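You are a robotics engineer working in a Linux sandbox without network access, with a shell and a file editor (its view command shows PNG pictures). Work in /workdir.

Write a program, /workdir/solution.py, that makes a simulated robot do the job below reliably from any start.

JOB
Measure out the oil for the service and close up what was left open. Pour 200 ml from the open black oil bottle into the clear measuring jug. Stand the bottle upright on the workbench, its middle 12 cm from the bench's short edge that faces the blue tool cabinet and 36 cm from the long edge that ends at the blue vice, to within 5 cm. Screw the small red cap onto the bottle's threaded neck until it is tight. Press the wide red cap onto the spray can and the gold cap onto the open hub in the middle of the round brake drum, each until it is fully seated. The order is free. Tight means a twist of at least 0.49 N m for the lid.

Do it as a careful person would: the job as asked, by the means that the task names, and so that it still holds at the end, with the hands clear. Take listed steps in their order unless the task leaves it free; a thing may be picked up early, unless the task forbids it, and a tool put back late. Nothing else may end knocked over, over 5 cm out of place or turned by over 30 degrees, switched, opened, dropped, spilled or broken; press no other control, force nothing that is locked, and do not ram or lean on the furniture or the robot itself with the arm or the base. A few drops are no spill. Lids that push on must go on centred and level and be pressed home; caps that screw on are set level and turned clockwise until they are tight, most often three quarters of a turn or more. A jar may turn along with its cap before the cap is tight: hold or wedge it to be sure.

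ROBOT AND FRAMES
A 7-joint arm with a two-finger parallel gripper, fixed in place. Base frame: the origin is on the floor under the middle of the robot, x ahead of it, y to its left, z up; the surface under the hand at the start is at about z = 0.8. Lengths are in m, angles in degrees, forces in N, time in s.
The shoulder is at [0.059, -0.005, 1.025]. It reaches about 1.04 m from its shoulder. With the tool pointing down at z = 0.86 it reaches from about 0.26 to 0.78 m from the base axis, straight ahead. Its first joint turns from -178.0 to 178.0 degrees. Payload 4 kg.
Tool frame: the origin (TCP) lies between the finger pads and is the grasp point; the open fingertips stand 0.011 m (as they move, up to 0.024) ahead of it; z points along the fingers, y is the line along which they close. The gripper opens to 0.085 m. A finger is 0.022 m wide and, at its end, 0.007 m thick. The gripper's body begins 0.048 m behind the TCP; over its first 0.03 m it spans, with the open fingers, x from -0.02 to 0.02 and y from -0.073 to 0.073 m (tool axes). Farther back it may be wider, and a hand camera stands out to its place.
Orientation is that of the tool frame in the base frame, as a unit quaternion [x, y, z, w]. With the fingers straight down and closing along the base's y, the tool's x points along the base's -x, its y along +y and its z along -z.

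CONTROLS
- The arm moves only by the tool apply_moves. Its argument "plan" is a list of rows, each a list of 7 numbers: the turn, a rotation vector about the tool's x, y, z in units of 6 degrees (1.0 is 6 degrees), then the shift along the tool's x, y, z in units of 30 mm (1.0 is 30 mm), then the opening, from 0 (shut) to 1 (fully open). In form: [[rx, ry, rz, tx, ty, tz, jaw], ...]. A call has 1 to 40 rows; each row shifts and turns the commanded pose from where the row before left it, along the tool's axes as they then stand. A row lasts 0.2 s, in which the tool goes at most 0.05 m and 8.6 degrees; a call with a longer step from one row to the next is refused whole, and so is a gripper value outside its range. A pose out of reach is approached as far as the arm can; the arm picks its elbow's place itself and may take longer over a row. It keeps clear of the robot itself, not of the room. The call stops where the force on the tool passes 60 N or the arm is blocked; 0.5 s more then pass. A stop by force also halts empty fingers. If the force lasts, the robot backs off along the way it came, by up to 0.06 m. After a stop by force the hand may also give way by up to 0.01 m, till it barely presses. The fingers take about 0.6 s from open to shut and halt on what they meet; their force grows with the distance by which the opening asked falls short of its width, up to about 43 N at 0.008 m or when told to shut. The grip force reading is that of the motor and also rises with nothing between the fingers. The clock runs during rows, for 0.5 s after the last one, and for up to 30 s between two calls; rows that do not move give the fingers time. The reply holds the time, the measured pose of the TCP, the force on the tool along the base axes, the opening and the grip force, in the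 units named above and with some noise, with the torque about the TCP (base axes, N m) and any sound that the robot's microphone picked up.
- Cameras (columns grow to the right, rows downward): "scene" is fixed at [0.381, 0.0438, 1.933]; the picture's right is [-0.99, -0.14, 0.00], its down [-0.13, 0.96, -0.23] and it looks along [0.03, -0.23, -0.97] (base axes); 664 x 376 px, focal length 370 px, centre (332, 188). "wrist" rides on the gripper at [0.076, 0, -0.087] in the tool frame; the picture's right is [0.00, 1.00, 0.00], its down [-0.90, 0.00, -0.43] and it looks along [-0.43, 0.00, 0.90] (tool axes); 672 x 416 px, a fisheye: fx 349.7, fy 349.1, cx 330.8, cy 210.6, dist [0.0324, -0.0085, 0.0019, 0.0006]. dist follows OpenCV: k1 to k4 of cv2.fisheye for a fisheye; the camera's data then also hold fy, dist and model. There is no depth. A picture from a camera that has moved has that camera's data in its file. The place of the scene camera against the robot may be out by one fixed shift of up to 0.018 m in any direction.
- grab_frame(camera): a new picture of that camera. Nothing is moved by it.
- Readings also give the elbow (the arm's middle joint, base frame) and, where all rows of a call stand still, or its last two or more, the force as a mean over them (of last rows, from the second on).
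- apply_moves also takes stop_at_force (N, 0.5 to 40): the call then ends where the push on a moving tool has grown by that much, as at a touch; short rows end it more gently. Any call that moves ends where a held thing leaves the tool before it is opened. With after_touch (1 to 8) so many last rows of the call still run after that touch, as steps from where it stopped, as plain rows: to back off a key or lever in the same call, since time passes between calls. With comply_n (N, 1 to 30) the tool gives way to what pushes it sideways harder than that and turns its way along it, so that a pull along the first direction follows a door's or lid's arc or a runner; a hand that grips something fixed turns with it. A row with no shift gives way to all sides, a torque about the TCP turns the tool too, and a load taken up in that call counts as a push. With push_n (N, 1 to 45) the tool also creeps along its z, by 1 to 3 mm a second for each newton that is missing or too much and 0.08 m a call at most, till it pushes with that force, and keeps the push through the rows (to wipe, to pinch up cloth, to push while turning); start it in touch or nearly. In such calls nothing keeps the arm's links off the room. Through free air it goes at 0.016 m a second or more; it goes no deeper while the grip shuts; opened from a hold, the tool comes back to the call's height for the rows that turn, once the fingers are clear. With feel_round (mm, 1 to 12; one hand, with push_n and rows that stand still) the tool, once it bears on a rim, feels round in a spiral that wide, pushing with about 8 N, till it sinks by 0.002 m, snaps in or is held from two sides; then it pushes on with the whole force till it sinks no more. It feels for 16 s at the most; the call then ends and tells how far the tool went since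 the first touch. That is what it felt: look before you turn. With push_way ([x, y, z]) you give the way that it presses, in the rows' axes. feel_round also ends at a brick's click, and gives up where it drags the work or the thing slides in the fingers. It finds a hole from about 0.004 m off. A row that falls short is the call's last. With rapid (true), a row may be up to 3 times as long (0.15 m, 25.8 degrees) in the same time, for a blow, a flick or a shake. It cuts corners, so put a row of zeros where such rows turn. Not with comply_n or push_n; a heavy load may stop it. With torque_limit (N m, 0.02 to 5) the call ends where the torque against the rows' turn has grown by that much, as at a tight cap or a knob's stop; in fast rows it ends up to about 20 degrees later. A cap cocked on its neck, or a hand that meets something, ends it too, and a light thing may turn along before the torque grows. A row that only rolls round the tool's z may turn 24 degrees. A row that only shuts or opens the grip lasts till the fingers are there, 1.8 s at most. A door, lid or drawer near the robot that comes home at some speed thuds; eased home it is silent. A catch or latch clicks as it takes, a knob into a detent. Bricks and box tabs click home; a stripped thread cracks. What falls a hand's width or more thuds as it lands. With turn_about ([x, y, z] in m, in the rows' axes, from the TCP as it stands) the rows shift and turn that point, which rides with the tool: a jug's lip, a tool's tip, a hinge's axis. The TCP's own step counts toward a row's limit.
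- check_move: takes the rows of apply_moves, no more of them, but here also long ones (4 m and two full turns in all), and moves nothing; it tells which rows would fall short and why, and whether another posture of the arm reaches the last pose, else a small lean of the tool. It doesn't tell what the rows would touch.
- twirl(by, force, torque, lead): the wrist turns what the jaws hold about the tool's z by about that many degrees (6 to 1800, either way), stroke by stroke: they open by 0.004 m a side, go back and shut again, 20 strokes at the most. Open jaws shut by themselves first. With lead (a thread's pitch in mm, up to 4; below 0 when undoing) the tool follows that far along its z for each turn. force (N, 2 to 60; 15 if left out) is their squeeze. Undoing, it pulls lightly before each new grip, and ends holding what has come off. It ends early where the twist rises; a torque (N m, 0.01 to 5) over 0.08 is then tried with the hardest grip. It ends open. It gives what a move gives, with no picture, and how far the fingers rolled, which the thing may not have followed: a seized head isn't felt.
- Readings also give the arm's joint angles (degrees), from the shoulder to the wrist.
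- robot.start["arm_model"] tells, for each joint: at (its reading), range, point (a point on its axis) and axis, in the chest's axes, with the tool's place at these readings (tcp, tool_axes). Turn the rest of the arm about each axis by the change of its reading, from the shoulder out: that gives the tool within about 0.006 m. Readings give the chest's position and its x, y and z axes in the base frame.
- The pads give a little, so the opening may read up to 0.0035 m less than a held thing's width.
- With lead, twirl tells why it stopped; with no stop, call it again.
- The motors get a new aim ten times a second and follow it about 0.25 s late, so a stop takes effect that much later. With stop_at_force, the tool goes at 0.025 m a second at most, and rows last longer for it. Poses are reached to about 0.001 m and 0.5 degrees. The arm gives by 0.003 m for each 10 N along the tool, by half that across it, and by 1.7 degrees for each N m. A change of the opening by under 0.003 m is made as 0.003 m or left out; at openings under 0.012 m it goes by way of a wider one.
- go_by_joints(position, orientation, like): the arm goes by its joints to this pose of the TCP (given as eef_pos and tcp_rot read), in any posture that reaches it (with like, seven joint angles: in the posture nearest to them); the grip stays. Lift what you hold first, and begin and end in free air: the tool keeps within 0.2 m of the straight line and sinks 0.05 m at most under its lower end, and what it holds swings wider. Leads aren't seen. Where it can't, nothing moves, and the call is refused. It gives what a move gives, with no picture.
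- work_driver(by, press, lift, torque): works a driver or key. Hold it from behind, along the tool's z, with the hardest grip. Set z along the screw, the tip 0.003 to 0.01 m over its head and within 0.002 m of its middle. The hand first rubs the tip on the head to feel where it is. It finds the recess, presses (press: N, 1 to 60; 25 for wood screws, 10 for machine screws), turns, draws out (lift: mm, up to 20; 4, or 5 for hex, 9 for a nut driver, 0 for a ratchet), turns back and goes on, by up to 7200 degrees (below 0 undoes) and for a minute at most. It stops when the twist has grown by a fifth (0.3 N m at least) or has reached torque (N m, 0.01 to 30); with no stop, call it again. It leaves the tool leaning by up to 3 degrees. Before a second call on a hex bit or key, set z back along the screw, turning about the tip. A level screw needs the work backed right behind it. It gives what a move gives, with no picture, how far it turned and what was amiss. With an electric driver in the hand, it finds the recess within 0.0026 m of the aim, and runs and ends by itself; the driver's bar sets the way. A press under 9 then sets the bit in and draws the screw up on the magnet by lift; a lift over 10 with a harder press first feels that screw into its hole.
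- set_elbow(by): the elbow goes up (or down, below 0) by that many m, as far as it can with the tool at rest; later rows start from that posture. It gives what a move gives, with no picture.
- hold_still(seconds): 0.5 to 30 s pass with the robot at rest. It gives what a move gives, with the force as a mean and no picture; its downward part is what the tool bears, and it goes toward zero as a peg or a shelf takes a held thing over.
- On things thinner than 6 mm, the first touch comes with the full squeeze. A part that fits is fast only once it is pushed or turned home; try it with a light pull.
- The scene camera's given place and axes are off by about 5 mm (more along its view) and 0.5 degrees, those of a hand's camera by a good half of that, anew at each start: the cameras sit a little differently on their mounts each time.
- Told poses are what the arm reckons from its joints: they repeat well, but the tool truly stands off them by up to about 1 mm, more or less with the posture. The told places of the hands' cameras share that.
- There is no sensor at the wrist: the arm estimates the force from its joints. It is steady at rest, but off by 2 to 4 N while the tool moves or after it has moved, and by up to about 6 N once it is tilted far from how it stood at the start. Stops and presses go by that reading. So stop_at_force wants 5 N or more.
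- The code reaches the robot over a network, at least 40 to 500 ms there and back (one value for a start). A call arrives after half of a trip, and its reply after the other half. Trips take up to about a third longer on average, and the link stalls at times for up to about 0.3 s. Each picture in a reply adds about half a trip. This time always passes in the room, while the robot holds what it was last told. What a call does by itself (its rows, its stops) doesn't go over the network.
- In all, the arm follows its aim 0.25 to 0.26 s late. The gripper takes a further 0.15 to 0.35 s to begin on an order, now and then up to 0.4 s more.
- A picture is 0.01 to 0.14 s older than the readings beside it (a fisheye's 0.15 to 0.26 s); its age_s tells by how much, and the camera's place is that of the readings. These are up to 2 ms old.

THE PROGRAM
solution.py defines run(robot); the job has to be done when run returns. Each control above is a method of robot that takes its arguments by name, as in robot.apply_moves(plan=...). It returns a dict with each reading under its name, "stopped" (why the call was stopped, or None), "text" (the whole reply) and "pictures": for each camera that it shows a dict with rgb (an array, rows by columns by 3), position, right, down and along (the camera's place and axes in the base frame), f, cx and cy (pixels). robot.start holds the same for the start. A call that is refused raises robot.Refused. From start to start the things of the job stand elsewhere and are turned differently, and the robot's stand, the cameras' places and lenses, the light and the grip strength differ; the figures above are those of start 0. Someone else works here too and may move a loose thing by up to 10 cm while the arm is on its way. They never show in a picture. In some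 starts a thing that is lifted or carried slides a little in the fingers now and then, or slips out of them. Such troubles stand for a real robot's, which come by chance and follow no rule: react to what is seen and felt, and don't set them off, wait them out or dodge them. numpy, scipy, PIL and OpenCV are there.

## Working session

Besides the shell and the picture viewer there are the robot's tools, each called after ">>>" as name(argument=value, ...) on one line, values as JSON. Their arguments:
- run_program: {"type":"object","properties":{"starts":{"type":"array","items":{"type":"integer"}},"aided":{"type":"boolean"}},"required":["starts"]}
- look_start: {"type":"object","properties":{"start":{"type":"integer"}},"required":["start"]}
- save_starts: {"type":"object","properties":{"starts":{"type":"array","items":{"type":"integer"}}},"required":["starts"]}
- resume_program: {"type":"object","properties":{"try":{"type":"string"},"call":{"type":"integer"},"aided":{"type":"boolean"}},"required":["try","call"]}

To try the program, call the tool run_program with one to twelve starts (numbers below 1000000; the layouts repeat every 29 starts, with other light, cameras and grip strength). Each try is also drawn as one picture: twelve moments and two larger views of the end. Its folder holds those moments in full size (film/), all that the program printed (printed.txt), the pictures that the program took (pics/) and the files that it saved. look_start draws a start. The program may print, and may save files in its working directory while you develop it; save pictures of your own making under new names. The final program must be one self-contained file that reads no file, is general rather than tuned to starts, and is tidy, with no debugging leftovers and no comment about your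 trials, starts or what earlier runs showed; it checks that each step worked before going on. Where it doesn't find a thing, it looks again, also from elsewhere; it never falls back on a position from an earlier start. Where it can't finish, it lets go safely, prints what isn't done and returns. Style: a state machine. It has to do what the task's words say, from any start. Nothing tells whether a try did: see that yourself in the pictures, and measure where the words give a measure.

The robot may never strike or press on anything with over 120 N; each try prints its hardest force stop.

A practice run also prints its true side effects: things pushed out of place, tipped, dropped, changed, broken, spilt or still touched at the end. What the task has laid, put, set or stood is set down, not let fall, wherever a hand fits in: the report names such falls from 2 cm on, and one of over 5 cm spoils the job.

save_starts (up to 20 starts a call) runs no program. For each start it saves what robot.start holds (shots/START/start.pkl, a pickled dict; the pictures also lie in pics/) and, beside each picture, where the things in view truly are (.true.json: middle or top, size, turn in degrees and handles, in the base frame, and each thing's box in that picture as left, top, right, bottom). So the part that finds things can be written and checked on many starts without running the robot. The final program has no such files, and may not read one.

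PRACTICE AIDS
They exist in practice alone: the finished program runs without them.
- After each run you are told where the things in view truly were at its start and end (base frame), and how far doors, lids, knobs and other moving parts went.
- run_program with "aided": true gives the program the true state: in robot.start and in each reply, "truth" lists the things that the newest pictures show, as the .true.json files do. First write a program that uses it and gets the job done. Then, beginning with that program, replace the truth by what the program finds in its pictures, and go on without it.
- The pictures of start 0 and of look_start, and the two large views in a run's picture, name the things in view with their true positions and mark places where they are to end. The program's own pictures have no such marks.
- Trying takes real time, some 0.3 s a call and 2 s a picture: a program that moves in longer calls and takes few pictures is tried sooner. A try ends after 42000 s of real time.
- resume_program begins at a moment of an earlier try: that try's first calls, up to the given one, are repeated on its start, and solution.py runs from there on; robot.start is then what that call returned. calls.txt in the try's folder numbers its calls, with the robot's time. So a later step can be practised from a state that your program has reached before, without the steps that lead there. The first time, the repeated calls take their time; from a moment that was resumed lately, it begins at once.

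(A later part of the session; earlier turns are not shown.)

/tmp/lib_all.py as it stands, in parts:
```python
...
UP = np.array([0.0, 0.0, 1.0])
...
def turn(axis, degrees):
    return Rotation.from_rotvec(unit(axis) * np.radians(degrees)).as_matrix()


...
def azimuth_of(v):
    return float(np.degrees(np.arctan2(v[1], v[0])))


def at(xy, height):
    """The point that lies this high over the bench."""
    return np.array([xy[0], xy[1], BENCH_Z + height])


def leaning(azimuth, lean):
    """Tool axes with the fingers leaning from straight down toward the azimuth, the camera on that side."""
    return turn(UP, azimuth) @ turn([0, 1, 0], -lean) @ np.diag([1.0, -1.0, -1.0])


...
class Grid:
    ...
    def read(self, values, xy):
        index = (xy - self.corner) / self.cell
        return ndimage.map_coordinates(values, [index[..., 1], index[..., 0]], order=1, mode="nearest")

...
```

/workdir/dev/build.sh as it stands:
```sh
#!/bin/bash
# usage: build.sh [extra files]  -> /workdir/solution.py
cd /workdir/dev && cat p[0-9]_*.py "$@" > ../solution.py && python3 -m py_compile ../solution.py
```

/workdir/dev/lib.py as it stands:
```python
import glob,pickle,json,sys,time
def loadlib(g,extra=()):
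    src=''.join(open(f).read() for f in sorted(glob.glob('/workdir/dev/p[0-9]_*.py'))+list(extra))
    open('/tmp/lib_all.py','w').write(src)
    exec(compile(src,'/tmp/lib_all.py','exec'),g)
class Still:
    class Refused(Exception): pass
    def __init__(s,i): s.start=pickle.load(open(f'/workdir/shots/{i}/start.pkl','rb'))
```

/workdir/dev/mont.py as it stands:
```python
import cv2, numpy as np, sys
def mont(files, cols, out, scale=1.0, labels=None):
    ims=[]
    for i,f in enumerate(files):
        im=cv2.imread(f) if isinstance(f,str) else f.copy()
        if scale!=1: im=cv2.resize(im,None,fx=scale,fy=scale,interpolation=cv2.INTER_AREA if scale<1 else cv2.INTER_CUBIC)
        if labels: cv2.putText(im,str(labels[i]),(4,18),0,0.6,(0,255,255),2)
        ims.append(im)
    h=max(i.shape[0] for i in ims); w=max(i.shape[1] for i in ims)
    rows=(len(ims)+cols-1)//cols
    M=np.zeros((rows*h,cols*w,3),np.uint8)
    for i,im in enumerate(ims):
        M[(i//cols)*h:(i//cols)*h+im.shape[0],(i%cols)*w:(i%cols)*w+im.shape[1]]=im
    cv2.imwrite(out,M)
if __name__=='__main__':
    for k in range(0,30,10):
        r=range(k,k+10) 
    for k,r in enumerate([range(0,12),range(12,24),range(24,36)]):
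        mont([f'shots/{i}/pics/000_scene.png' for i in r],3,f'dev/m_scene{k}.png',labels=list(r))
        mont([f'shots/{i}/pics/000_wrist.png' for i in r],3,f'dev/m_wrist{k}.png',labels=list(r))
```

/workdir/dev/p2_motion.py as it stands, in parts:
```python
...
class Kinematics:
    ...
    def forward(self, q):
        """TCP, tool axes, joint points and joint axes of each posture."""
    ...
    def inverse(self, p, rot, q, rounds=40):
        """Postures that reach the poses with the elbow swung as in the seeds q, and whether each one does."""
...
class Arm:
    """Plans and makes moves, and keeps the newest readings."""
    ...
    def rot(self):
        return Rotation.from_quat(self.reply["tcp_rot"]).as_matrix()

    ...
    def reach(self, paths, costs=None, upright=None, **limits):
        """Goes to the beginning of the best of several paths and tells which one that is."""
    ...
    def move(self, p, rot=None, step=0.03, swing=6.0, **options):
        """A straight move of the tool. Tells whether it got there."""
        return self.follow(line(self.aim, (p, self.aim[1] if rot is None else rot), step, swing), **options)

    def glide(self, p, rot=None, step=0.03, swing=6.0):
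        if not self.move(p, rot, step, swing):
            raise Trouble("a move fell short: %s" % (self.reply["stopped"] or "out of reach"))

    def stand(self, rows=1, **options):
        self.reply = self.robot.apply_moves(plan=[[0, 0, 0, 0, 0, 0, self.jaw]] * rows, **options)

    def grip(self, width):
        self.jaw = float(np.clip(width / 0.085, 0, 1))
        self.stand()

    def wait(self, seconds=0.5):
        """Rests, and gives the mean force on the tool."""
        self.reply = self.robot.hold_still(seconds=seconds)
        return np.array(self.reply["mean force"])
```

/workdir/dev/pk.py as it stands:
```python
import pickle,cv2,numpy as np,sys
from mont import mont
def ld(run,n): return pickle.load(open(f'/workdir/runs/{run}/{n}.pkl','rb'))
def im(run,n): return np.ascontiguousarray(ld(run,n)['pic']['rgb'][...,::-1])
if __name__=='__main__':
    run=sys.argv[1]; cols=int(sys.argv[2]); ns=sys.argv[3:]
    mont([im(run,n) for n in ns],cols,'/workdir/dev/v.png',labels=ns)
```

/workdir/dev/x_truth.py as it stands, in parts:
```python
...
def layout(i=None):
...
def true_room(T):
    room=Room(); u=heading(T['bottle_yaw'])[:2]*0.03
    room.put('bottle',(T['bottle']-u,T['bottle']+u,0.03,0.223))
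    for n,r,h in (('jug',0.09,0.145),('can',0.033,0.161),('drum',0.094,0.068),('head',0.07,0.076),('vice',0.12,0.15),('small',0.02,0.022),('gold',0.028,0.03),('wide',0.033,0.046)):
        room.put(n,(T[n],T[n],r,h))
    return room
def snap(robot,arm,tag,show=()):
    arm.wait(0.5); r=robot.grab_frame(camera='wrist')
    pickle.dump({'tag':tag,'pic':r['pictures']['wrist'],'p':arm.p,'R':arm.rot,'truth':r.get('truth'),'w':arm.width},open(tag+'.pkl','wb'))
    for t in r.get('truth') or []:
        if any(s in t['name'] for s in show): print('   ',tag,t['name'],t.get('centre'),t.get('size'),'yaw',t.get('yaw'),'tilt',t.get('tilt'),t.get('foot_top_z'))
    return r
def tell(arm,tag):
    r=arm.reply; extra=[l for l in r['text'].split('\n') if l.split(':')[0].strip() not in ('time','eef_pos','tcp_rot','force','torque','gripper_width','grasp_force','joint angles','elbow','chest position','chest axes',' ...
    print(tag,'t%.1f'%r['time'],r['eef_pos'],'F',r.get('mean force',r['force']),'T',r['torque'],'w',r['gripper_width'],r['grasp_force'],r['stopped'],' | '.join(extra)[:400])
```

```bash
cd /workdir/; cat $(ls -d runs/* | tail -1)/printed.txt | head -c 2500
```

```text
gripped t15.9 [0.5287, -0.1093, 0.8351] F [2.46, -1.17, -1.63] T [0.33, 0.2, 0.38] w 0.0496 36.8 None 
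    gold_held grease cap [0.53, -0.109, 0.915] [0.056, 0.056, 0.03] yaw -180.0 tilt 1 [0.9, 0.931]
(0, 0) [-0.1 -0.3  0.4] [-0.68 -3.43  4.7 ] False
(0, 1.5) [0.3 1.1 7.1] [-6.09 -1.77 10.88] False
(0, 3) [1.  2.5 6.9] [-4.32 -1.56 11.65] False
(0, 4.5) [1.1 4.4 6.9] [-2.27 -1.95 11.27] False
(0, -1.5) [-0.8 -1.   3.6] [-6.22 -0.58  7.88] False
(0, -3) [ 1.8 -1.6  6. ] [-2.55 -0.25 11.12] False
(1.5, 0) [ 2.3 -1.5  5.5] [-4.64 -3.88  9.54] False
(3, 0) [ 4.5 -1.1  5.8] [-2.88 -1.88 11.69] False
(-1.5, 0) [-0.1 -0.7 -0.6] [ 0.07 -3.29  2.86] False
(-3, 0) [ 0.2 -0.7  2.5] [ 1.29 -1.27  7.72] False
    gold_set grease cap [0.719, -0.076, 0.877] [0.056, 0.056, 0.03] yaw -175.0 tilt 1 [0.861, 0.892]
push t75.6 [0.7172, -0.0766, 0.8927] F [-12.84, -0.97, 22.63] T [0.3, 0.47, 0.27] w 0.0496 36.4 None joints allow a turn about the tool's z of: [230.0, -230.0] | heard: snap
[ 0.2 -0.7 -3. ]
push t79.3 [0.7172, -0.0766, 0.8926] F [-19.03, 0.15, 39.4] T [0.31, 0.52, 0.27] w 0.0496 36.7 None joints allow a turn about the tool's z of: [230.0, -230.0]
[ 0.2 -0.7 -3.1]
rest t80.4 [0.7172, -0.0766, 0.8926] F [-19.62, 0.24, 40.66] T [0.32, 0.51, 0.27] w 0.0496 36.8 None 
    gold_pressed grease cap [0.718, -0.076, 0.875] [0.056, 0.056, 0.03] yaw -175.0 tilt 0 [0.86, 0.891]
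open t83.8 [0.7171, -0.0766, 0.8926] F [1.01, -2.18, -0.12] T [0.47, -0.01, 0.32] w 0.0851 0.0 None joints allow a turn about the tool's z of: [230.0, -220.0]
up t85.0 [0.7188, -0.0759, 0.9415] F [1.1, -2.7, -0.9] T [0.43, 0.01, 0.4] w 0.0851 0.1 None joints allow a turn about the tool's z of: [220.0, -220.0]
    gold_free grease cap [0.718, -0.076, 0.875] [0.056, 0.056, 0.03] yaw -175.0 tilt 0 [0.86, 0.89]
gripped t94.6 [0.7304, 0.1603, 0.834] F [0.77, -0.15, 0.32] T [0.42, -0.07, 0.23] w 0.0573 35.6 None 
Traceback (most recent call last):
  File "solution.py", line 501, in run
    arm.glide(g+0.1*UP); snap(robot,arm,cap+'_held',('grease',) if cap=='gold' else ('lid',)); room.things.pop(cap)
    ~~~~~~~~~^^^^^^^^^^
  File "solution.py", line 347, in glide
    raise Trouble("a move fell short: %s" % (self.reply["stopped"] or "out of reach"))
<run_path>.Trouble: a move fell short: stopped 
```

```bash
cd /workdir/; ls runs/014_start4 runs/014_start4/film; tail -6 runs/014_start4/calls.txt; cd dev; python3 - <<'EOF'
import glob
from mont import mont
f=sorted(glob.glob('/workdir/runs/014_start4/film/*'))
from pk import im
mont([im('014_start4','wide_pre')]+f[-3:],2,'v.png')
EOF
```

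```text
runs/014_start4:
calls.txt
film
film.png
gold_free.pkl
gold_held.pkl
gold_over.pkl
gold_pre.pkl
gold_pressed.pkl
gold_set.pkl
pics
printed.txt
solution.py
wide_pre.pkl

runs/014_start4/film:
00_0s.png
01_7s.png
02_19s.png
03_24s.png
04_37s.png
05_42s.png
06_54s.png
07_60s.png
08_71s.png
09_79s.png
10_92s.png
11_96s.png
69 89.4 s hold_still
70 89.5 s grab_frame
71 91.8 s apply_moves
72 93.5 s apply_moves
73 94.6 s hold_still
74 96.3 s apply_moves
```

View /workdir/dev/v.png

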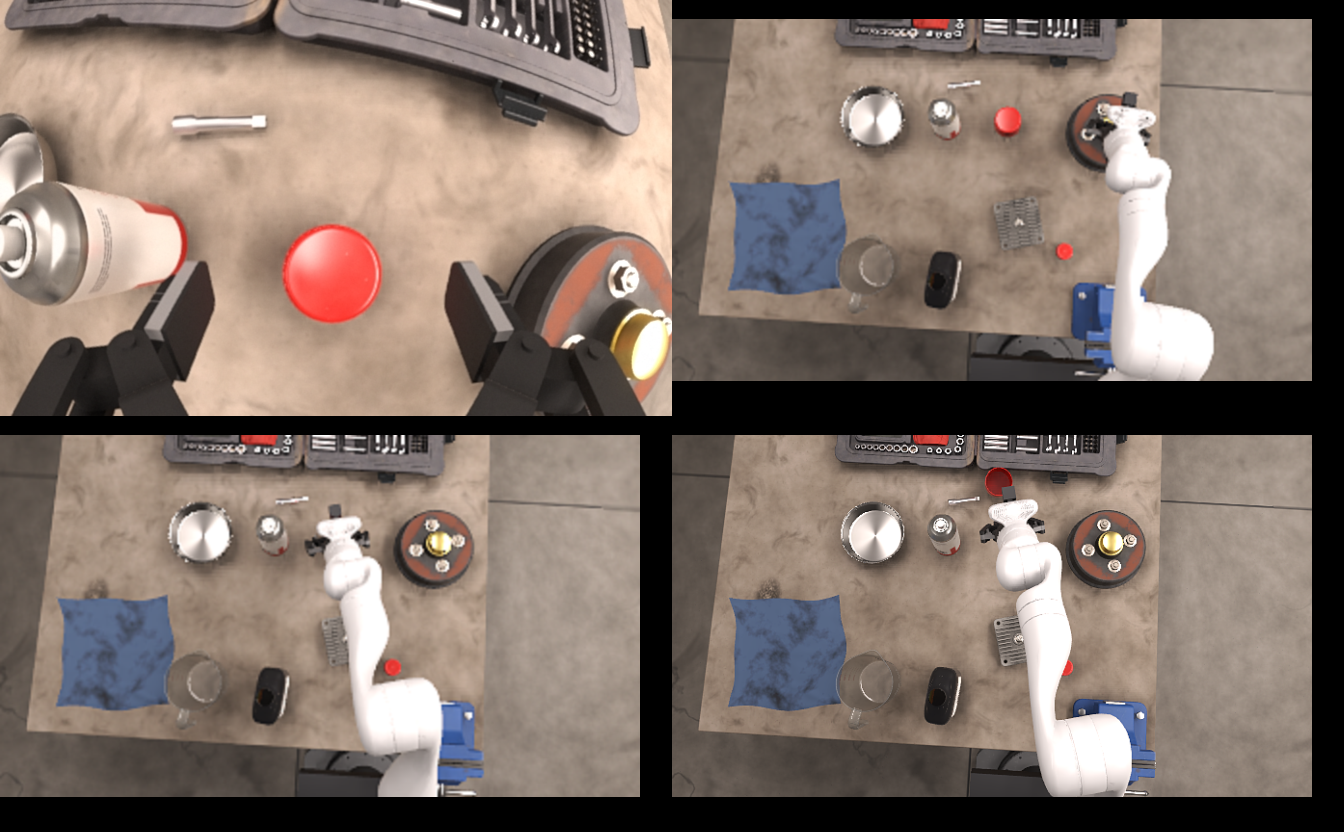

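```bash
cd /workdir/dev; cat > exp8.py <<'EOF'
def run(robot):
    T=layout(4); room=true_room(T); arm=Arm(robot,room); room.things.pop('gold')
    cap,seat,top='wide','can',0.125
    lean=30; hold=0.027
    R=leaning(azimuth_of(T[cap]),lean); g=at(T[cap],hold)
    arm.glide(g,R,0.02)
    for w in (0.070,0.066,0.063,0.060):
        arm.grip(w); arm.wait(0.5); print(w,arm.width,arm.reply['grasp_force'])
    snap(robot,arm,'wide_grip',('lid',))
    arm.glide(g+0.1*UP); snap(robot,arm,cap+'_held',('lid',)); room.things.pop(cap)
    R=leaning(azimuth_of(T[seat]),lean); g=at(T[seat],top+hold)
    arm.reach([[(g+0.07*UP,R),(g+0.02*UP,R)]],skip=(seat,),least=0.0); snap(robot,arm,cap+'_over',('lid',))
    up=0.02
    for off in ((0,0),(0,1.5),(0,3),(0,5),(-3,0)):
        o=turn(UP,azimuth_of(T[seat]))@[off[0]/1e3,off[1]/1e3,0]
        arm.glide(g+o+up*UP,R,0.02); arm.move(g+o-0.005*UP,R,0.003); t=arm.reply['text']; f=arm.wait(0.5)
        print(off,np.round(1e3*turn(UP,-azimuth_of(T[seat]))@(arm.p-g),1),f,'snap' in t)
        snap(robot,arm,'w',('can',))
        arm.move(g+o+up*UP,R,0.02)
    arm.glide(g+up*UP,R,0.02); arm.move(g-0.001*UP,R,0.003)
    snap(robot,arm,cap+'_set',('lid','can'))
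    for n in (10,20,30,40):
        arm.stand(8,push_n=n,push_way=(R.T@-UP).tolist()); tell(arm,'push'); print(np.round(1e3*(arm.p-g),1))
        if 'snap' in arm.reply['text']: break
    snap(robot,arm,cap+'_pressed',('lid','can'))
    arm.grip(1); arm.aim=arm.pose; arm.move(arm.p+0.1*UP); snap(robot,arm,cap+'_free',('lid','can'))
EOF
./build.sh x_truth.py exp8.py
```

```text
(no output)
```

>>> resume_program(try="014_start4", call=70, aided=true)

```text
start 4: the program crashed; ended at 104 s after 12 calls; force stops 0; side effects: none; picture: runs/015_start4/film.png
truly, at the start (base frame, m): motor oil bottle middle [0.354, 0.281, 0.911], turned 173.0 degrees; measuring jug middle [0.357, 0.444, 0.872], turned 167.0 degrees; workbench top top [0.55, 0.33, 0.8], turned 180.0 degrees; penetrating oil can middle [0.715, 0.306, 0.881], turned 126.0 degrees; brake drum middle [0.718, -0.076, 0.834], turned 61.0 degrees; vice jaw middle [0.24, -0.1, 0.87], slid to -0.0 (shut 0.0, open 0.08); lid middle [0.43, 0.01, 0.811], turned 180.0 degrees; spark plug middle [0.49, 0.12, 0.843], turned -166.0 degrees; grease cap middle [0.53, -0.11, 0.815], turned 180.0 degrees; vice screw bar middle [0.165, -0.1, 0.846], turned to -0.0 degrees (shut 0.0, open 200.0); mower cylinder head middle [0.49, 0.12, 0.818], turned -166.0 degrees; wheel nut middle [0.67, -0.09, 0.856], turned 61.0 degrees; wheel nut middle [0.704, -0.028, 0.856], turned 61.0 degrees
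truly, at the end (base frame, m): motor oil bottle middle [0.354, 0.281, 0.911], turned 173.0 degrees; measuring jug middle [0.357, 0.444, 0.872], turned 167.0 degrees; workbench top top [0.55, 0.33, 0.8], turned 180.0 degrees; penetrating oil can middle [0.715, 0.306, 0.881], turned 126.0 degrees; brake drum middle [0.718, -0.076, 0.834], turned 61.0 degrees; lid middle [0.845, 0.13, 0.835], turned 58.0 degrees; thick extension bar middle [0.822, 0.272, 0.807], turned -168.0 degrees; wheel nut middle [0.704, -0.028, 0.856], turned 61.0 degrees; first side latch middle [0.881, 0.046, 0.835], turned to 55.0 degrees (shut 0.0, open 80.0); wheel nut middle [0.766, -0.062, 0.856], turned 61.0 degrees; quarter drive deep socket middle [0.949, 0.127, 0.833], turned 180.0 degrees; quarter drive deep socket middle [0.948, 0.202, 0.833], turned 0.0 degrees; grease cap middle [0.718, -0.076, 0.875], turned -175.0 degrees; quarter drive deep socket middle [0.962, 0.202, 0.832], turned 180.0 degrees; spark plug middle [0.49, 0.12, 0.843], turned -166.0 degrees; three-eighths drive socket middle [0.938, 0.293, 0.825], turned 169.0 degrees
truly, parts that move: vice jaw slides from 0 (shut) to 80 (open) mm: -0 at the start, -0 to -0 on the way, -0 at the end; vice screw bar turns from 0 (shut) to 200 (open) degrees: -0 at the start, -0 to -0 on the way, -0 at the end; first side latch turns from 0 (shut) to 80 (open) degrees: 55 at the start, 55 to 55 on the way, 55 at the end; second front latch turns from 0 (shut) to 80 (open) degrees: 55 at the start, 55 to 55 on the way, 55 at the end
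0.07 0.0704 0.0
0.066 0.0664 0.0
0.063 0.064 2.4
0.06 0.0621 6.7
    wide_grip lid [0.73, 0.161, 0.823] [0.066, 0.066, 0.046] yaw -179.0 tilt 0 [0.8, 0.846]
Traceback (most recent call last):
  File "solution.py", line 503, in run
    arm.glide(g+0.1*UP); snap(robot,arm,cap+'_held',('lid',)); room.things.pop(cap)
    ~~~~~~~~~^^^^^^^^^^
  File "solution.py", line 347, in glide
    raise Trouble("a move fell short: %s" % (self.reply["stopped"] or "out of reach"))
<run_path>.Trouble: a move fell short: stopped in row 4: the held thing left the tool; the commanded pose is now the measured one
```

```bash
cd /workdir/; cat $(ls -d runs/* | tail -1)/printed.txt | head -c 1500
```

```text
0.07 0.0704 0.0
0.066 0.0664 0.0
0.063 0.064 2.4
0.06 0.0621 6.7
    wide_grip lid [0.73, 0.161, 0.823] [0.066, 0.066, 0.046] yaw -179.0 tilt 0 [0.8, 0.846]
Traceback (most recent call last):
  File "solution.py", line 503, in run
    arm.glide(g+0.1*UP); snap(robot,arm,cap+'_held',('lid',)); room.things.pop(cap)
    ~~~~~~~~~^^^^^^^^^^
  File "solution.py", line 347, in glide
    raise Trouble("a move fell short: %s" % (self.reply["stopped"] or "out of reach"))
<run_path>.Trouble: a move fell short: stopped in row 4: the held thing left the tool; the commanded pose is now the measured one
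```

```bash
cd /workdir/dev; sed -i 's/T=layout(4); room=true_room(T); arm=Arm(robot,room); room.things.pop(.gold.)/T=layout(); room=true_room(T); arm=Arm(robot,room)/; s/    arm.glide(g,R,0.02)$/    arm.reach([[(g+0.12*UP,R),(g,R)]],skip=(cap,),least=0.0); arm.glide(g,R,0.02)/; s/for w in (0.070,0.066,0.063,0.060)/for w in (0.060,0.056)/' exp8.py; ./build.sh x_truth.py exp8.py; head -12 exp8.py
```

```text
def run(robot):
    T=layout(); room=true_room(T); arm=Arm(robot,room)
    cap,seat,top='wide','can',0.125
    lean=30; hold=0.027
    R=leaning(azimuth_of(T[cap]),lean); g=at(T[cap],hold)
    arm.reach([[(g+0.12*UP,R),(g,R)]],skip=(cap,),least=0.0); arm.glide(g,R,0.02)
    for w in (0.060,0.056):
        arm.grip(w); arm.wait(0.5); print(w,arm.width,arm.reply['grasp_force'])
    snap(robot,arm,'wide_grip',('lid',))
    arm.glide(g+0.1*UP); snap(robot,arm,cap+'_held',('lid',)); room.things.pop(cap)
    R=leaning(azimuth_of(T[seat]),lean); g=at(T[seat],top+hold)
    arm.reach([[(g+0.07*UP,R),(g+0.02*UP,R)]],skip=(seat,),least=0.0); snap(robot,arm,cap+'_over',('lid',))
```

>>> run_program(starts=[33], aided=true)

```text
start 33: the program ran to its end; ended at 76 s after 58 calls; force stops 0; side effects: none; picture: runs/016_start33/film.png
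truly, at the start (base frame, m): motor oil bottle middle [0.354, 0.281, 0.911], turned 173.0 degrees; measuring jug middle [0.357, 0.444, 0.872], turned 167.0 degrees; workbench top top [0.55, 0.33, 0.8], turned 180.0 degrees; penetrating oil can middle [0.715, 0.306, 0.881], turned 126.0 degrees; brake drum middle [0.718, -0.076, 0.834], turned 61.0 degrees; vice jaw middle [0.24, -0.1, 0.87], slid to -0.0 (shut 0.0, open 0.08); vice screw bar middle [0.165, -0.1, 0.846], turned to -0.0 degrees (shut 0.0, open 200.0); lid middle [0.43, 0.01, 0.811], turned 180.0 degrees; grease cap middle [0.53, -0.11, 0.815], turned 180.0 degrees; spark plug middle [0.49, 0.12, 0.843], turned -166.0 degrees; wheel nut middle [0.67, -0.09, 0.856], turned 61.0 degrees; mower cylinder head middle [0.49, 0.12, 0.818], turned -166.0 degrees
truly, at the end (base frame, m): motor oil bottle middle [0.354, 0.281, 0.911], turned 173.0 degrees; measuring jug middle [0.357, 0.444, 0.872], turned 167.0 degrees; workbench top top [0.55, 0.33, 0.8], turned 180.0 degrees; penetrating oil can middle [0.715, 0.307, 0.881], turned 127.0 degrees; brake drum middle [0.718, -0.076, 0.834], turned 61.0 degrees; lid middle [0.715, 0.307, 0.953], turned -169.0 degrees; thick extension bar middle [0.822, 0.272, 0.807], turned -168.0 degrees; steel parts dish middle [0.72, 0.48, 0.821], turned 180.0 degrees; three-eighths drive socket middle [0.932, 0.316, 0.825], turned 51.0 degrees; three-eighths drive socket middle [0.932, 0.338, 0.825], turned 158.0 degrees; three-eighths drive socket middle [0.938, 0.293, 0.825], turned 169.0 degrees; three-eighths drive socket middle [0.932, 0.36, 0.825], turned 30.0 degrees; quarter drive socket middle [0.932, 0.4, 0.826], turned -84.0 degrees; three-eighths drive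 socket middle [0.958, 0.289, 0.825], turned -47.0 degrees; quarter drive socket middle [0.932, 0.421, 0.826], turned 155.0 degrees; quarter drive deep socket middle [0.948, 0.202, 0.833], turned 0.0 degrees
truly, parts that move: vice jaw slides from 0 (shut) to 80 (open) mm: -0 at the start, -0 to -0 on the way, -0 at the end; vice screw bar turns from 0 (shut) to 200 (open) degrees: -0 at the start, -0 to -0 on the way, -0 at the end; first side latch turns from 0 (shut) to 80 (open) degrees: 55 at the start, 55 to 55 on the way, 55 at the end
0.06 0.0628 5.9
0.056 0.0612 13.6
    wide_grip lid [0.73, 0.16, 0.823] [0.066, 0.066, 0.046] yaw -180.0 tilt 0 [0.8, 0.846]
    wide_held lid [0.73, 0.16, 0.922] [0.066, 0.066, 0.046] yaw -180.0 tilt 0 [0.899, 0.945]
    wide_over lid [0.716, 0.306, 1.017] [0.066, 0.066, 0.046] yaw -169.0 tilt 0 [0.994, 1.04]
(0, 0) [ 0.4 -0.6  6.1] [-3.2  -0.42 12.14] False
    w penetrating oil can [0.715, 0.306, 0.881] [0.066, 0.066, 0.162] yaw 126.0 tilt 0 [0.8, 0.962]
(0, 1.5) [0.6 2.6 6.3] [-4.17  1.43 12.23] False
    w penetrating oil can [0.714, 0.309, 0.881] [0.066, 0.066, 0.162] yaw 126.0 tilt 0 [0.8, 0.962]
(0, 3) [0.5 1.6 6.1] [-1.55 -0.05 13.56] False
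    w penetrating oil can [0.715, 0.308, 0.881] [0.066, 0.066, 0.162] yaw 126.0 tilt 0 [0.8, 0.962]
(0, 5) [0.7 3.1 6.3] [-1.83 -1.87 12.38] False
    w penetrating oil can [0.714, 0.309, 0.881] [0.066, 0.066, 0.162] yaw 126.0 tilt 0 [0.8, 0.962]
(-3, 0) [-1.   1.7  6.3] [ 0.43  5.48 10.82] False
    w penetrating oil can [0.714, 0.308, 0.881] [0.066, 0.066, 0.162] yaw 126.0 tilt 0 [0.8, 0.962]
    wide_set penetrating oil can [0.715, 0.306, 0.881] [0.066, 0.066, 0.162] yaw 127.0 tilt 0 [0.8, 0.962]
    wide_set lid [0.715, 0.307, 0.954] [0.066, 0.066, 0.046] yaw -169.0 tilt 0 [0.931, 0.977]
push t68.2 [0.7152, 0.3061, 0.9583] F [-3.92, -0.5, 9.57] T [-0.26, -0.02, 0.09] w 0.0647 26.3 None joints allow a turn about the tool's z of: [210.0, -210.0]
[0.2 0.1 6.3]
push t70.4 [0.7159, 0.3066, 0.9574] F [-6.36, -1.63, 17.22] T [-0.29, -0.01, 0.04] w 0.0647 26.6 None joints allow a turn about the tool's z of: [210.0, -210.0] | heard: snap
[0.9 0.6 5.4]
    wide_pressed penetrating oil can [0.715, 0.307, 0.881] [0.066, 0.066, 0.162] yaw 127.0 tilt 0 [0.8, 0.962]
    wide_pressed lid [0.716, 0.307, 0.953] [0.066, 0.066, 0.046] yaw -169.0 tilt 0 [0.93, 0.976]
    wide_free penetrating oil can [0.715, 0.307, 0.881] [0.066, 0.066, 0.162] yaw 127.0 tilt 0 [0.8, 0.961]
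    wide_free lid [0.715, 0.307, 0.953] [0.066, 0.066, 0.046] yaw -169.0 tilt 0 [0.93, 0.976]
```

```bash
cd /workdir/; cat $(ls -d runs/* | tail -1)/printed.txt | head -c 1000
```

```text
0.06 0.0628 5.9
0.056 0.0612 13.6
    wide_grip lid [0.73, 0.16, 0.823] [0.066, 0.066, 0.046] yaw -180.0 tilt 0 [0.8, 0.846]
    wide_held lid [0.73, 0.16, 0.922] [0.066, 0.066, 0.046] yaw -180.0 tilt 0 [0.899, 0.945]
    wide_over lid [0.716, 0.306, 1.017] [0.066, 0.066, 0.046] yaw -169.0 tilt 0 [0.994, 1.04]
(0, 0) [ 0.4 -0.6  6.1] [-3.2  -0.42 12.14] False
    w penetrating oil can [0.715, 0.306, 0.881] [0.066, 0.066, 0.162] yaw 126.0 tilt 0 [0.8, 0.962]
(0, 1.5) [0.6 2.6 6.3] [-4.17  1.43 12.23] False
    w penetrating oil can [0.714, 0.309, 0.881] [0.066, 0.066, 0.162] yaw 126.0 tilt 0 [0.8, 0.962]
(0, 3) [0.5 1.6 6.1] [-1.55 -0.05 13.56] False
    w penetrating oil can [0.715, 0.308, 0.881] [0.066, 0.066, 0.162] yaw 126.0 tilt 0 [0.8, 0.962]
(0, 5) [0.7 3.1 6.3] [-1.83 -1.87 12.38] False
    w penetrating oil can [0.714, 0.309, 0.881] [0.066, 0.066, 0.162] yaw 126.0 tilt 0 [0.8, 0.962]
(-3, 0) [-1.   1.7  6.3] [ 0.43  5.48 10.82] False
    w penetrating oil can [0.714, 0.308, 0.8
```

```bash
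cd /workdir/dev
cat > exp9.py <<'EOF'
def run(robot):
    T=layout(); room=true_room(T); arm=Arm(robot,room)
    cap,seat,top='small','bottle',0.21
    hold=0.026
    R=leaning(azimuth_of(T[cap]),0); g=at(T[cap],hold)
    arm.reach([[(g+0.12*UP,R),(g,R)]],skip=(cap,),least=0.0); arm.glide(g,R,0.02)
    arm.grip(0); arm.wait(0.5); print(arm.width,arm.reply['grasp_force'])
    snap(robot,arm,'small_grip')
    arm.glide(g+0.1*UP); snap(robot,arm,cap+'_held'); room.things.pop(cap)
    R=leaning(azimuth_of(T[seat])+150,0); g=at(T[seat],top+hold)
    arm.reach([[(g+0.07*UP,R),(g+0.02*UP,R)]],skip=(seat,),least=0.0); snap(robot,arm,cap+'_over'); print(arm.reply['joint angles'])
    up=0.018
    for off in ((0,0),(0,1.5),(0,3),(0,-1.5),(0,-3),(2,0),(-2,0)):
        o=np.array([off[0]/1e3,off[1]/1e3,0])
        arm.glide(g+o+up*UP,R,0.02); arm.move(g+o-0.003*UP,R,0.003); t=arm.reply['text']; f=arm.wait(0.5)
        print(off,np.round(1e3*(arm.p-g),1),f,'heard' in t)
        arm.move(g+o+up*UP,R,0.02)
    arm.glide(g+up*UP,R,0.02); arm.move(g+0.004*UP,R,0.003)
    arm.stand(5,push_n=10,feel_round=4); tell(arm,'feel'); print(np.round(1e3*(arm.p-g),1))
    snap(robot,arm,cap+'_set',('lid','bottle'))
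    for k in range(10):
        arm.reply=robot.apply_moves(plan=[[0,0,1,0,0,0,0]]*5,push_n=20,torque_limit=0.65); s=arm.reply['stopped']; t=arm.reply['text']; tq=arm.reply['torque'][2]
        arm.wait(0.5); print(k,np.round(1e3*(arm.p-g),1),round(azimuth_of(arm.rot[:,0])),'Fz',arm.reply['mean force'][2],'Tz',tq,arm.reply['torque'][2],s,[l for l in t.split('\n') if 'heard' in l])
        if s: break
    snap(robot,arm,cap+'_tight',('lid','bottle'))
EOF
./build.sh x_truth.py exp9.py
```

```text
(no output)
```

>>> run_program(starts=[33], aided=true)

```text
start 33: the program crashed; ended at 0 s after 0 calls; force stops 0; side effects: none; picture: runs/017_start33/film.png
truly, at the start (base frame, m): motor oil bottle middle [0.354, 0.281, 0.911], turned 173.0 degrees; measuring jug middle [0.357, 0.444, 0.872], turned 167.0 degrees; workbench top top [0.55, 0.33, 0.8], turned 180.0 degrees; penetrating oil can middle [0.715, 0.306, 0.881], turned 126.0 degrees; brake drum middle [0.718, -0.076, 0.834], turned 61.0 degrees; vice jaw middle [0.24, -0.1, 0.87], slid to -0.0 (shut 0.0, open 0.08); vice screw bar middle [0.165, -0.1, 0.846], turned to -0.0 degrees (shut 0.0, open 200.0); lid middle [0.43, 0.01, 0.811], turned 180.0 degrees; grease cap middle [0.53, -0.11, 0.815], turned 180.0 degrees; spark plug middle [0.49, 0.12, 0.843], turned -166.0 degrees; wheel nut middle [0.67, -0.09, 0.856], turned 61.0 degrees; mower cylinder head middle [0.49, 0.12, 0.818], turned -166.0 degrees
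truly, at the end (base frame, m): motor oil bottle middle [0.354, 0.281, 0.911], turned 173.0 degrees; measuring jug middle [0.357, 0.444, 0.872], turned 167.0 degrees; workbench top top [0.55, 0.33, 0.8], turned 180.0 degrees; penetrating oil can middle [0.715, 0.306, 0.881], turned 126.0 degrees; brake drum middle [0.718, -0.076, 0.834], turned 61.0 degrees; vice jaw middle [0.24, -0.1, 0.87], slid to -0.0 (shut 0.0, open 0.08); vice screw bar middle [0.165, -0.1, 0.846], turned to -0.0 degrees (shut 0.0, open 200.0); lid middle [0.43, 0.01, 0.811], turned 180.0 degrees; grease cap middle [0.53, -0.11, 0.815], turned 180.0 degrees; spark plug middle [0.49, 0.12, 0.843], turned -166.0 degrees; wheel nut middle [0.67, -0.09, 0.856], turned 61.0 degrees; mower cylinder head middle [0.49, 0.12, 0.818], turned -166.0 degrees
truly, parts that move: vice jaw slides from 0 (shut) to 80 (open) mm: -0 at the start, -0 to -0 on the way, -0 at the end; vice screw bar turns from 0 (shut) to 200 (open) degrees: -0 at the start, -0 to -0 on the way, -0 at the end
Traceback (most recent call last):
  File "solution.py", line 499, in run
    arm.reach([[(g+0.12*UP,R),(g,R)]],skip=(cap,),least=0.0); arm.glide(g,R,0.02)
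    ~~~~~~~~~^^^^^^^^^^^^^^^^^^^^^^^^^^^^^^^^^^^^^^^^^^^^^^^
  File "solution.py", line 319, in reach
    raise Trouble("no way found for the arm")
<run_path>.Trouble: no way found for the arm
```

```bash
cd /workdir/; cat $(ls -d runs/* | tail -1)/printed.txt | head -c 900
```

```text
Traceback (most recent call last):
  File "solution.py", line 499, in run
    arm.reach([[(g+0.12*UP,R),(g,R)]],skip=(cap,),least=0.0); arm.glide(g,R,0.02)
    ~~~~~~~~~^^^^^^^^^^^^^^^^^^^^^^^^^^^^^^^^^^^^^^^^^^^^^^^
  File "solution.py", line 319, in reach
    raise Trouble("no way found for the arm")
<run_path>.Trouble: no way found for the arm
```

```bash
cd /workdir/dev; cat >> lib.py <<'EOF'
import numpy as np
from scipy.spatial.transform import Rotation as _R
class Dry(Still):
    """kinematics-only stand-in"""
    def __init__(s,i,K):
        super().__init__(i); s.kin=K(s.start); s.q=np.radians(s.start['joint angles']); s.w=0.085; s.t=0; s.log=[]; s.sync()
    def sync(s):
        p,R=s.kin.forward(s.q)[:2]; s.p,s.R=p[0],R[0]
    def rep(s,stopped=None):
        s.log.append(s.q.copy())
        return {'time':s.t,'eef_pos':s.p.tolist(),'tcp_rot':_R.from_matrix(s.R).as_quat().tolist(),'joint angles':np.degrees(s.q).tolist(),'gripper_width':s.w,'grasp_force':0,'stopped':stopped,'text':'','force':[0,0,0],'mean force':[0,0,0],'torque':[0,0,0],'pictures':{}}
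    def go_by_joints(s,position,orientation,like): s.q=np.radians(like); s.sync(); s.t+=3; return s.rep()
    def hold_still(s,seconds): s.t+=seconds; return s.rep()
    def grab_frame(s,camera): r=s.rep(); r['pictures']=s.start['pictures']; return r
    def _go(s,plan):
        q,p,R=s.q,s.p,s.R
        for r in plan:
            p=p+R@np.array(r[3:6])*0.03; R=R@_R.from_rotvec(np.array(r[:3])*6,degrees=True).as_matrix()
            q2,ok=s.kin.inverse(p,R,q,10)
            if not ok[0]: return q,False
            q=q2[0]
        return q,True
    def check_move(s,plan): return {'text':'every row is in reach' if s._go(plan)[1] else 'would fall short'}
    def apply_moves(s,plan,**k):
        s.q,ok=s._go(plan); s.sync(); s.w=plan[-1][6]*0.085; s.t+=0.2*len(plan)+0.5; return s.rep()
EOF
python3 - <<'EOF'
s=open('exp9.py').read()
s=s.replace("""    R=leaning(azimuth_of(T[cap]),0); g=at(T[cap],hold)
    arm.reach([[(g+0.12*UP,R),(g,R)]],skip=(cap,),least=0.0); arm.glide(g,R,0.02)""","""    Rs=[leaning(a,0) for a in range(0,360,30)]; g=at(T[cap],hold)
    R=Rs[arm.reach([[(g+0.12*UP,R),(g,R)] for R in Rs],skip=(cap,),least=0.0)]; arm.glide(g,R,0.02)""")
open('exp9.py','w').write(s)
EOF
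cat > dry.py <<'EOF'
from lib import *
import os
loadlib(globals(),['x_truth.py',sys.argv[1]])
i=int(sys.argv[2]); _l=layout; layout=lambda k=None:_l(i)
os.chdir('/tmp'); run(Dry(i,Kinematics))
EOF
python3 dry.py exp9.py 33 | tail -3; ./build.sh x_truth.py exp9.py
```

```text
7 [ 0. -0.  4.] -52 Fz 0 Tz 0 0 None []
8 [0. 0. 4.] -82 Fz 0 Tz 0 0 None []
9 [0. 0. 4.] -112 Fz 0 Tz 0 0 None []
```

>>> run_program(starts=[33], aided=true)

```text
start 33: the program ran to its end; ended at 104 s after 68 calls; force stops 0; side effects: motor oil/cap is still touched; picture: runs/018_start33/film.png
truly, at the start (base frame, m): motor oil bottle middle [0.354, 0.281, 0.911], turned 173.0 degrees; measuring jug middle [0.357, 0.444, 0.872], turned 167.0 degrees; workbench top top [0.55, 0.33, 0.8], turned 180.0 degrees; penetrating oil can middle [0.715, 0.306, 0.881], turned 126.0 degrees; brake drum middle [0.718, -0.076, 0.834], turned 61.0 degrees; vice jaw middle [0.24, -0.1, 0.87], slid to -0.0 (shut 0.0, open 0.08); vice screw bar middle [0.165, -0.1, 0.846], turned to -0.0 degrees (shut 0.0, open 200.0); lid middle [0.43, 0.01, 0.811], turned 180.0 degrees; grease cap middle [0.53, -0.11, 0.815], turned 180.0 degrees; spark plug middle [0.49, 0.12, 0.843], turned -166.0 degrees; wheel nut middle [0.67, -0.09, 0.856], turned 61.0 degrees; mower cylinder head middle [0.49, 0.12, 0.818], turned -166.0 degrees
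truly, at the end (base frame, m): motor oil bottle middle [0.358, 0.278, 0.911], turned 128.0 degrees; measuring jug middle [0.357, 0.444, 0.872], turned 167.0 degrees; workbench top top [0.55, 0.33, 0.8], turned 180.0 degrees; penetrating oil can middle [0.715, 0.306, 0.881], turned 126.0 degrees; brake drum middle [0.718, -0.076, 0.834], turned 61.0 degrees; lid middle [0.358, 0.278, 1.016], turned 12.0 degrees; spark plug middle [0.49, 0.12, 0.843], turned -166.0 degrees; mower cylinder head middle [0.49, 0.12, 0.818], turned -166.0 degrees; vice jaw middle [0.24, -0.1, 0.87], slid to -0.0 (shut 0.0, open 0.08); lid middle [0.73, 0.16, 0.823], turned 180.0 degrees
truly, parts that move: vice jaw slides from 0 (shut) to 80 (open) mm: -0 at the start, -0 to -0 on the way, -0 at the end; vice screw bar turns from 0 (shut) to 200 (open) degrees: -0 at the start, -0 to -0 on the way, -0 at the end
0.0393 26.3
[44.0, 12.7, 0.8, 80.9, -0.3, 86.4, 145.1]
(0, 0) [ 1.3  0.1 -0.7] [0.8  0.42 5.55] False
(0, 1.5) [ 1.1  1.8 11.6] [-1.25 -1.6  24.42] False
(0, 3) [ 0.3  3.7 11.8] [-3.67 -2.09 28.47] False
(0, -1.5) [ 0.7 -0.3 11.3] [-1.73 -0.96 25.43] False
(0, -3) [ 0.5 -2.4 11.6] [-2.7  -1.65 25.35] False
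(2, 0) [ 1.8  0.2 -2.6] [ 0.78 -0.39  0.36] False
(-2, 0) [-1.7  0.1 11.4] [-1.86 -1.52 26.26] False
feel t73.2 [0.3565, 0.2775, 1.0324] F [0.23, -0.52, 7.47] T [0.06, 0.02, 0.04] w 0.0393 26.4 stopped in row 5: it sank and bears again, or is held from two sides; the commanded pose is now the measured one joints allow a turn about the tool's z of: [360.0, -30.0] | the tool went since the first touch: [0.0023, -0.004, -0.015] | stopped in row 5: it sank and bears again, or is held from two sides; the commanded pose is now the measured one
[ 2.5 -3.5 -3.6]
    small_set motor oil bottle [0.355, 0.279, 0.912] [0.117, 0.058, 0.223] yaw 173.0 tilt 1 [0.8, 1.024]
    small_set lid [0.355, 0.277, 1.019] [0.04, 0.04, 0.022] yaw -50.0 tilt 1 [1.007, 1.03]
    small_set lid [0.73, 0.16, 0.823] [0.066, 0.066, 0.046] yaw 180.0 tilt 0 [0.8, 0.845]
0 [ 2.7 -1.4 -4.2] 159 Fz 20.05 Tz -0.18 -0.23 None []
1 [ 2.7 -1.  -4.6] 129 Fz 20.56 Tz 0.01 0.01 None []
2 [ 2.3 -1.4 -4.8] 99 Fz 18.32 Tz 0.06 0.01 None []
3 [ 2.2 -0.9 -5. ] 69 Fz 18.95 Tz 0.07 0.02 None []
4 [ 2.8 -1.3 -5.1] 39 Fz 21.95 Tz 0.1 0.08 None []
5 [ 3.3 -1.8 -5.2] 9 Fz 18.71 Tz -0.19 -0.19 None []
6 [ 2.7 -1.4 -5.8] -21 Fz 19.03 Tz 0.1 0.11 None []
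7 [ 2.2 -0.5 -6.2] -51 Fz 20.65 Tz -0.07 -0.11 None []
8 [ 7.  -2.7 -6.5] -81 Fz 19.32 Tz 0.1 0.03 None []
9 [ 5.  -2.2 -7.2] -110 Fz 18.77 Tz 0.34 0.34 None []
    small_tight motor oil bottle [0.358, 0.278, 0.911] [0.117, 0.058, 0.223] yaw 128.0 tilt 0 [0.8, 1.023]
    small_tight lid [0.358, 0.278, 1.016] [0.04, 0.04, 0.022] yaw 12.0 tilt 0 [1.005, 1.027]
    small_tight lid [0.73, 0.16, 0.823] [0.066, 0.066, 0.046] yaw 180.0 tilt 0 [0.8, 0.845]
```

```bash
cd /workdir/; cat $(ls -d runs/* | tail -1)/printed.txt | head -c 700
```

```text
0.0393 26.3
[44.0, 12.7, 0.8, 80.9, -0.3, 86.4, 145.1]
(0, 0) [ 1.3  0.1 -0.7] [0.8  0.42 5.55] False
(0, 1.5) [ 1.1  1.8 11.6] [-1.25 -1.6  24.42] False
(0, 3) [ 0.3  3.7 11.8] [-3.67 -2.09 28.47] False
(0, -1.5) [ 0.7 -0.3 11.3] [-1.73 -0.96 25.43] False
(0, -3) [ 0.5 -2.4 11.6] [-2.7  -1.65 25.35] False
(2, 0) [ 1.8  0.2 -2.6] [ 0.78 -0.39  0.36] False
(-2, 0) [-1.7  0.1 11.4] [-1.86 -1.52 26.26] False
feel t73.2 [0.3565, 0.2775, 1.0324] F [0.23, -0.52, 7.47] T [0.06, 0.02, 0.04] w 0.0393 26.4 stopped in row 5: it sank and bears again, or is held from two sides; the commanded pose is now the measured one joints allow a turn about the tool's z of: [360.0, -30.0] | the tool went since the f
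```

```bash
cd /workdir/dev; cat > exp10.py <<'EOF'
def run(robot):
    T=layout(33); room=true_room(T); arm=Arm(robot,room)
    def tr():
        r=robot.grab_frame(camera='scene'); r2=robot.grab_frame(camera='wrist'); o={}
        for t in r['truth']+r2['truth']:
            if 'bottle' in t['name'] or (t['name']=='lid' and t['size'][0]<0.05): o[t['name'][:3]]=(t['centre'],t['yaw'],t['tilt'])
        return o
    arm.grip(0.06); arm.aim=arm.pose; o=tr(); print(o)
    arm.move(arm.p+0.05*UP); R=arm.rot
    arm.reply=robot.apply_moves(plan=[[0,0,-3,0,0,0,arm.jaw]]*12); arm.aim=arm.pose
    c=np.array(o['lid'][0]); R=leaning(azimuth_of(arm.rot[:,0]),0)
    arm.move(c+0.06*UP,R); arm.move(c+0.015*UP,R,0.01); arm.grip(0); arm.wait(0.5); tell(arm,'grip'); print(tr())
    arm.stand(10,push_n=45); arm.wait(0.5); tell(arm,'push')
    for k in range(12):
        arm.reply=robot.apply_moves(plan=[[0,0,0.4,0,0,0,0]]*3,push_n=45); s=arm.reply['stopped']; t=arm.reply['text']; tq=arm.reply['torque'][2]
        arm.wait(0.5); print(k,arm.reply['eef_pos'],round(azimuth_of(arm.rot[:,0]),1),'F',arm.reply['mean force'],'Tz',tq,arm.reply['torque'][2],s,[l for l in t.split('\n') if 'heard' in l],list(tr().values()))
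EOF
./build.sh x_truth.py exp10.py
```

```text
(no output)
```

>>> resume_program(try="018_start33", call=68, aided=true)

```text
start 33: the program ran to its end; ended at 151 s after 61 calls; force stops 0; side effects: motor oil is still touched; picture: runs/019_start33/film.png
truly, at the start (base frame, m): motor oil bottle middle [0.354, 0.281, 0.911], turned 173.0 degrees; measuring jug middle [0.357, 0.444, 0.872], turned 167.0 degrees; workbench top top [0.55, 0.33, 0.8], turned 180.0 degrees; penetrating oil can middle [0.715, 0.306, 0.881], turned 126.0 degrees; brake drum middle [0.718, -0.076, 0.834], turned 61.0 degrees; vice jaw middle [0.24, -0.1, 0.87], slid to -0.0 (shut 0.0, open 0.08); vice screw bar middle [0.165, -0.1, 0.846], turned to -0.0 degrees (shut 0.0, open 200.0); lid middle [0.43, 0.01, 0.811], turned 180.0 degrees; grease cap middle [0.53, -0.11, 0.815], turned 180.0 degrees; spark plug middle [0.49, 0.12, 0.843], turned -166.0 degrees; wheel nut middle [0.67, -0.09, 0.856], turned 61.0 degrees; mower cylinder head middle [0.49, 0.12, 0.818], turned -166.0 degrees
truly, at the end (base frame, m): motor oil bottle middle [0.353, 0.281, 0.911], turned 69.0 degrees; measuring jug middle [0.357, 0.444, 0.872], turned 167.0 degrees; workbench top top [0.55, 0.33, 0.8], turned 180.0 degrees; penetrating oil can middle [0.715, 0.306, 0.881], turned 126.0 degrees; brake drum middle [0.718, -0.076, 0.834], turned 61.0 degrees; lid middle [0.353, 0.281, 1.016], turned -48.0 degrees; spark plug middle [0.49, 0.12, 0.843], turned -166.0 degrees; mower cylinder head middle [0.49, 0.12, 0.818], turned -166.0 degrees; vice jaw middle [0.24, -0.1, 0.87], slid to -0.0 (shut 0.0, open 0.08); lid middle [0.73, 0.16, 0.823], turned 180.0 degrees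; shop rag middle [0.428, 0.666, 0.801], its own corners [[0.55, 0.822, 0.802], [0.291, 0.793, 0.802], [0.314, 0.529, 0.801], [0.572, 0.557, 0.803]], 100% lying open
truly, parts that move: vice jaw slides from 0 (shut) to 80 (open) mm: -0 at the start, -0 to -0 on the way, -0 at the end; vice screw bar turns from 0 (shut) to 200 (open) degrees: -0 at the start, -0 to -0 on the way, -0 at the end
{'mot': ([0.358, 0.278, 0.911], 128.0, 0), 'lid': ([0.358, 0.278, 1.016], 12.0, 0)}
grip t115.6 [0.3585, 0.2788, 1.0312] F [2.13, 0.7, 0.48] T [-0.03, 0.28, 0.08] w 0.0396 27.0 None 
{'mot': ([0.358, 0.278, 0.912], 128.0, 0), 'lid': ([0.358, 0.278, 1.016], 12.0, 0)}
push t119.6 [0.3579, 0.2807, 1.0143] F [0.86, -3.65, 35.15] T [-0.17, 0.54, 0.14] w 0.0393 26.9 None 
0 [0.3574, 0.2818, 1.0122] 98.6 F [-0.5, -2.95, 41.81] Tz 0.52 0.49 None [] [([0.358, 0.279, 0.911], 127.0, 0), ([0.358, 0.279, 1.016], 10.0, 0)]
1 [0.3578, 0.2823, 1.0104] 91.8 F [-2.4, -1.46, 43.03] Tz 0.74 0.71 None [] [([0.358, 0.279, 0.911], 125.0, 0), ([0.358, 0.279, 1.016], 9.0, 0)]
2 [0.358, 0.2832, 1.0097] 84.4 F [-1.41, -0.4, 43.48] Tz 0.45 0.44 None [] [([0.358, 0.279, 0.911], 125.0, 0), ([0.358, 0.279, 1.016], 8.0, 0)]
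3 [0.3585, 0.2835, 1.0093] 77.2 F [1.53, 0.8, 42.93] Tz 0.78 0.74 None [] [([0.358, 0.279, 0.911], 122.0, 0), ([0.358, 0.279, 1.016], 6.0, 0)]
4 [0.3589, 0.2836, 1.0095] 70.1 F [0.41, 0.79, 43.68] Tz 0.61 0.6 None [] [([0.357, 0.279, 0.911], 116.0, 0), ([0.357, 0.279, 1.016], -1.0, 0)]
5 [0.3592, 0.2832, 1.0095] 62.9 F [0.55, 0.03, 44.81] Tz 0.58 0.58 None [] [([0.357, 0.279, 0.911], 109.0, 0), ([0.357, 0.279, 1.016], -7.0, 0)]
6 [0.3596, 0.2833, 1.0097] 55.7 F [-0.03, -0.99, 44.78] Tz 0.47 0.47 None [] [([0.357, 0.279, 0.911], 102.0, 0), ([0.357, 0.279, 1.016], -14.0, 0)]
7 [0.359, 0.2829, 1.0098] 48.1 F [-0.36, -0.94, 42.13] Tz 0.41 0.41 None [] [([0.355, 0.279, 0.911], 95.0, 0), ([0.355, 0.279, 1.016], -21.0, 0)]
8 [0.3595, 0.2827, 1.0101] 41.0 F [0.35, -1.61, 44.83] Tz 0.46 0.46 None [] [([0.355, 0.279, 0.911], 88.0, 0), ([0.355, 0.279, 1.016], -28.0, 0)]
9 [0.3587, 0.283, 1.01] 33.9 F [-1.02, -0.14, 44.35] Tz 0.57 0.56 None [] [([0.354, 0.279, 0.911], 82.0, 0), ([0.354, 0.279, 1.016], -35.0, 0)]
10 [0.3591, 0.2831, 1.0102] 26.8 F [-0.68, -0.87, 43.98] Tz 0.49 0.45 None [] [([0.354, 0.28, 0.911], 75.0, 0), ([0.354, 0.28, 1.016], -42.0, 0)]
11 [0.3592, 0.2832, 1.0102] 19.8 F [0.82, -2.53, 46.3] Tz 0.62 0.58 None [] [([0.353, 0.281, 0.911], 69.0, 0), ([0.353, 0.281, 1.016], -48.0, 0)]
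```

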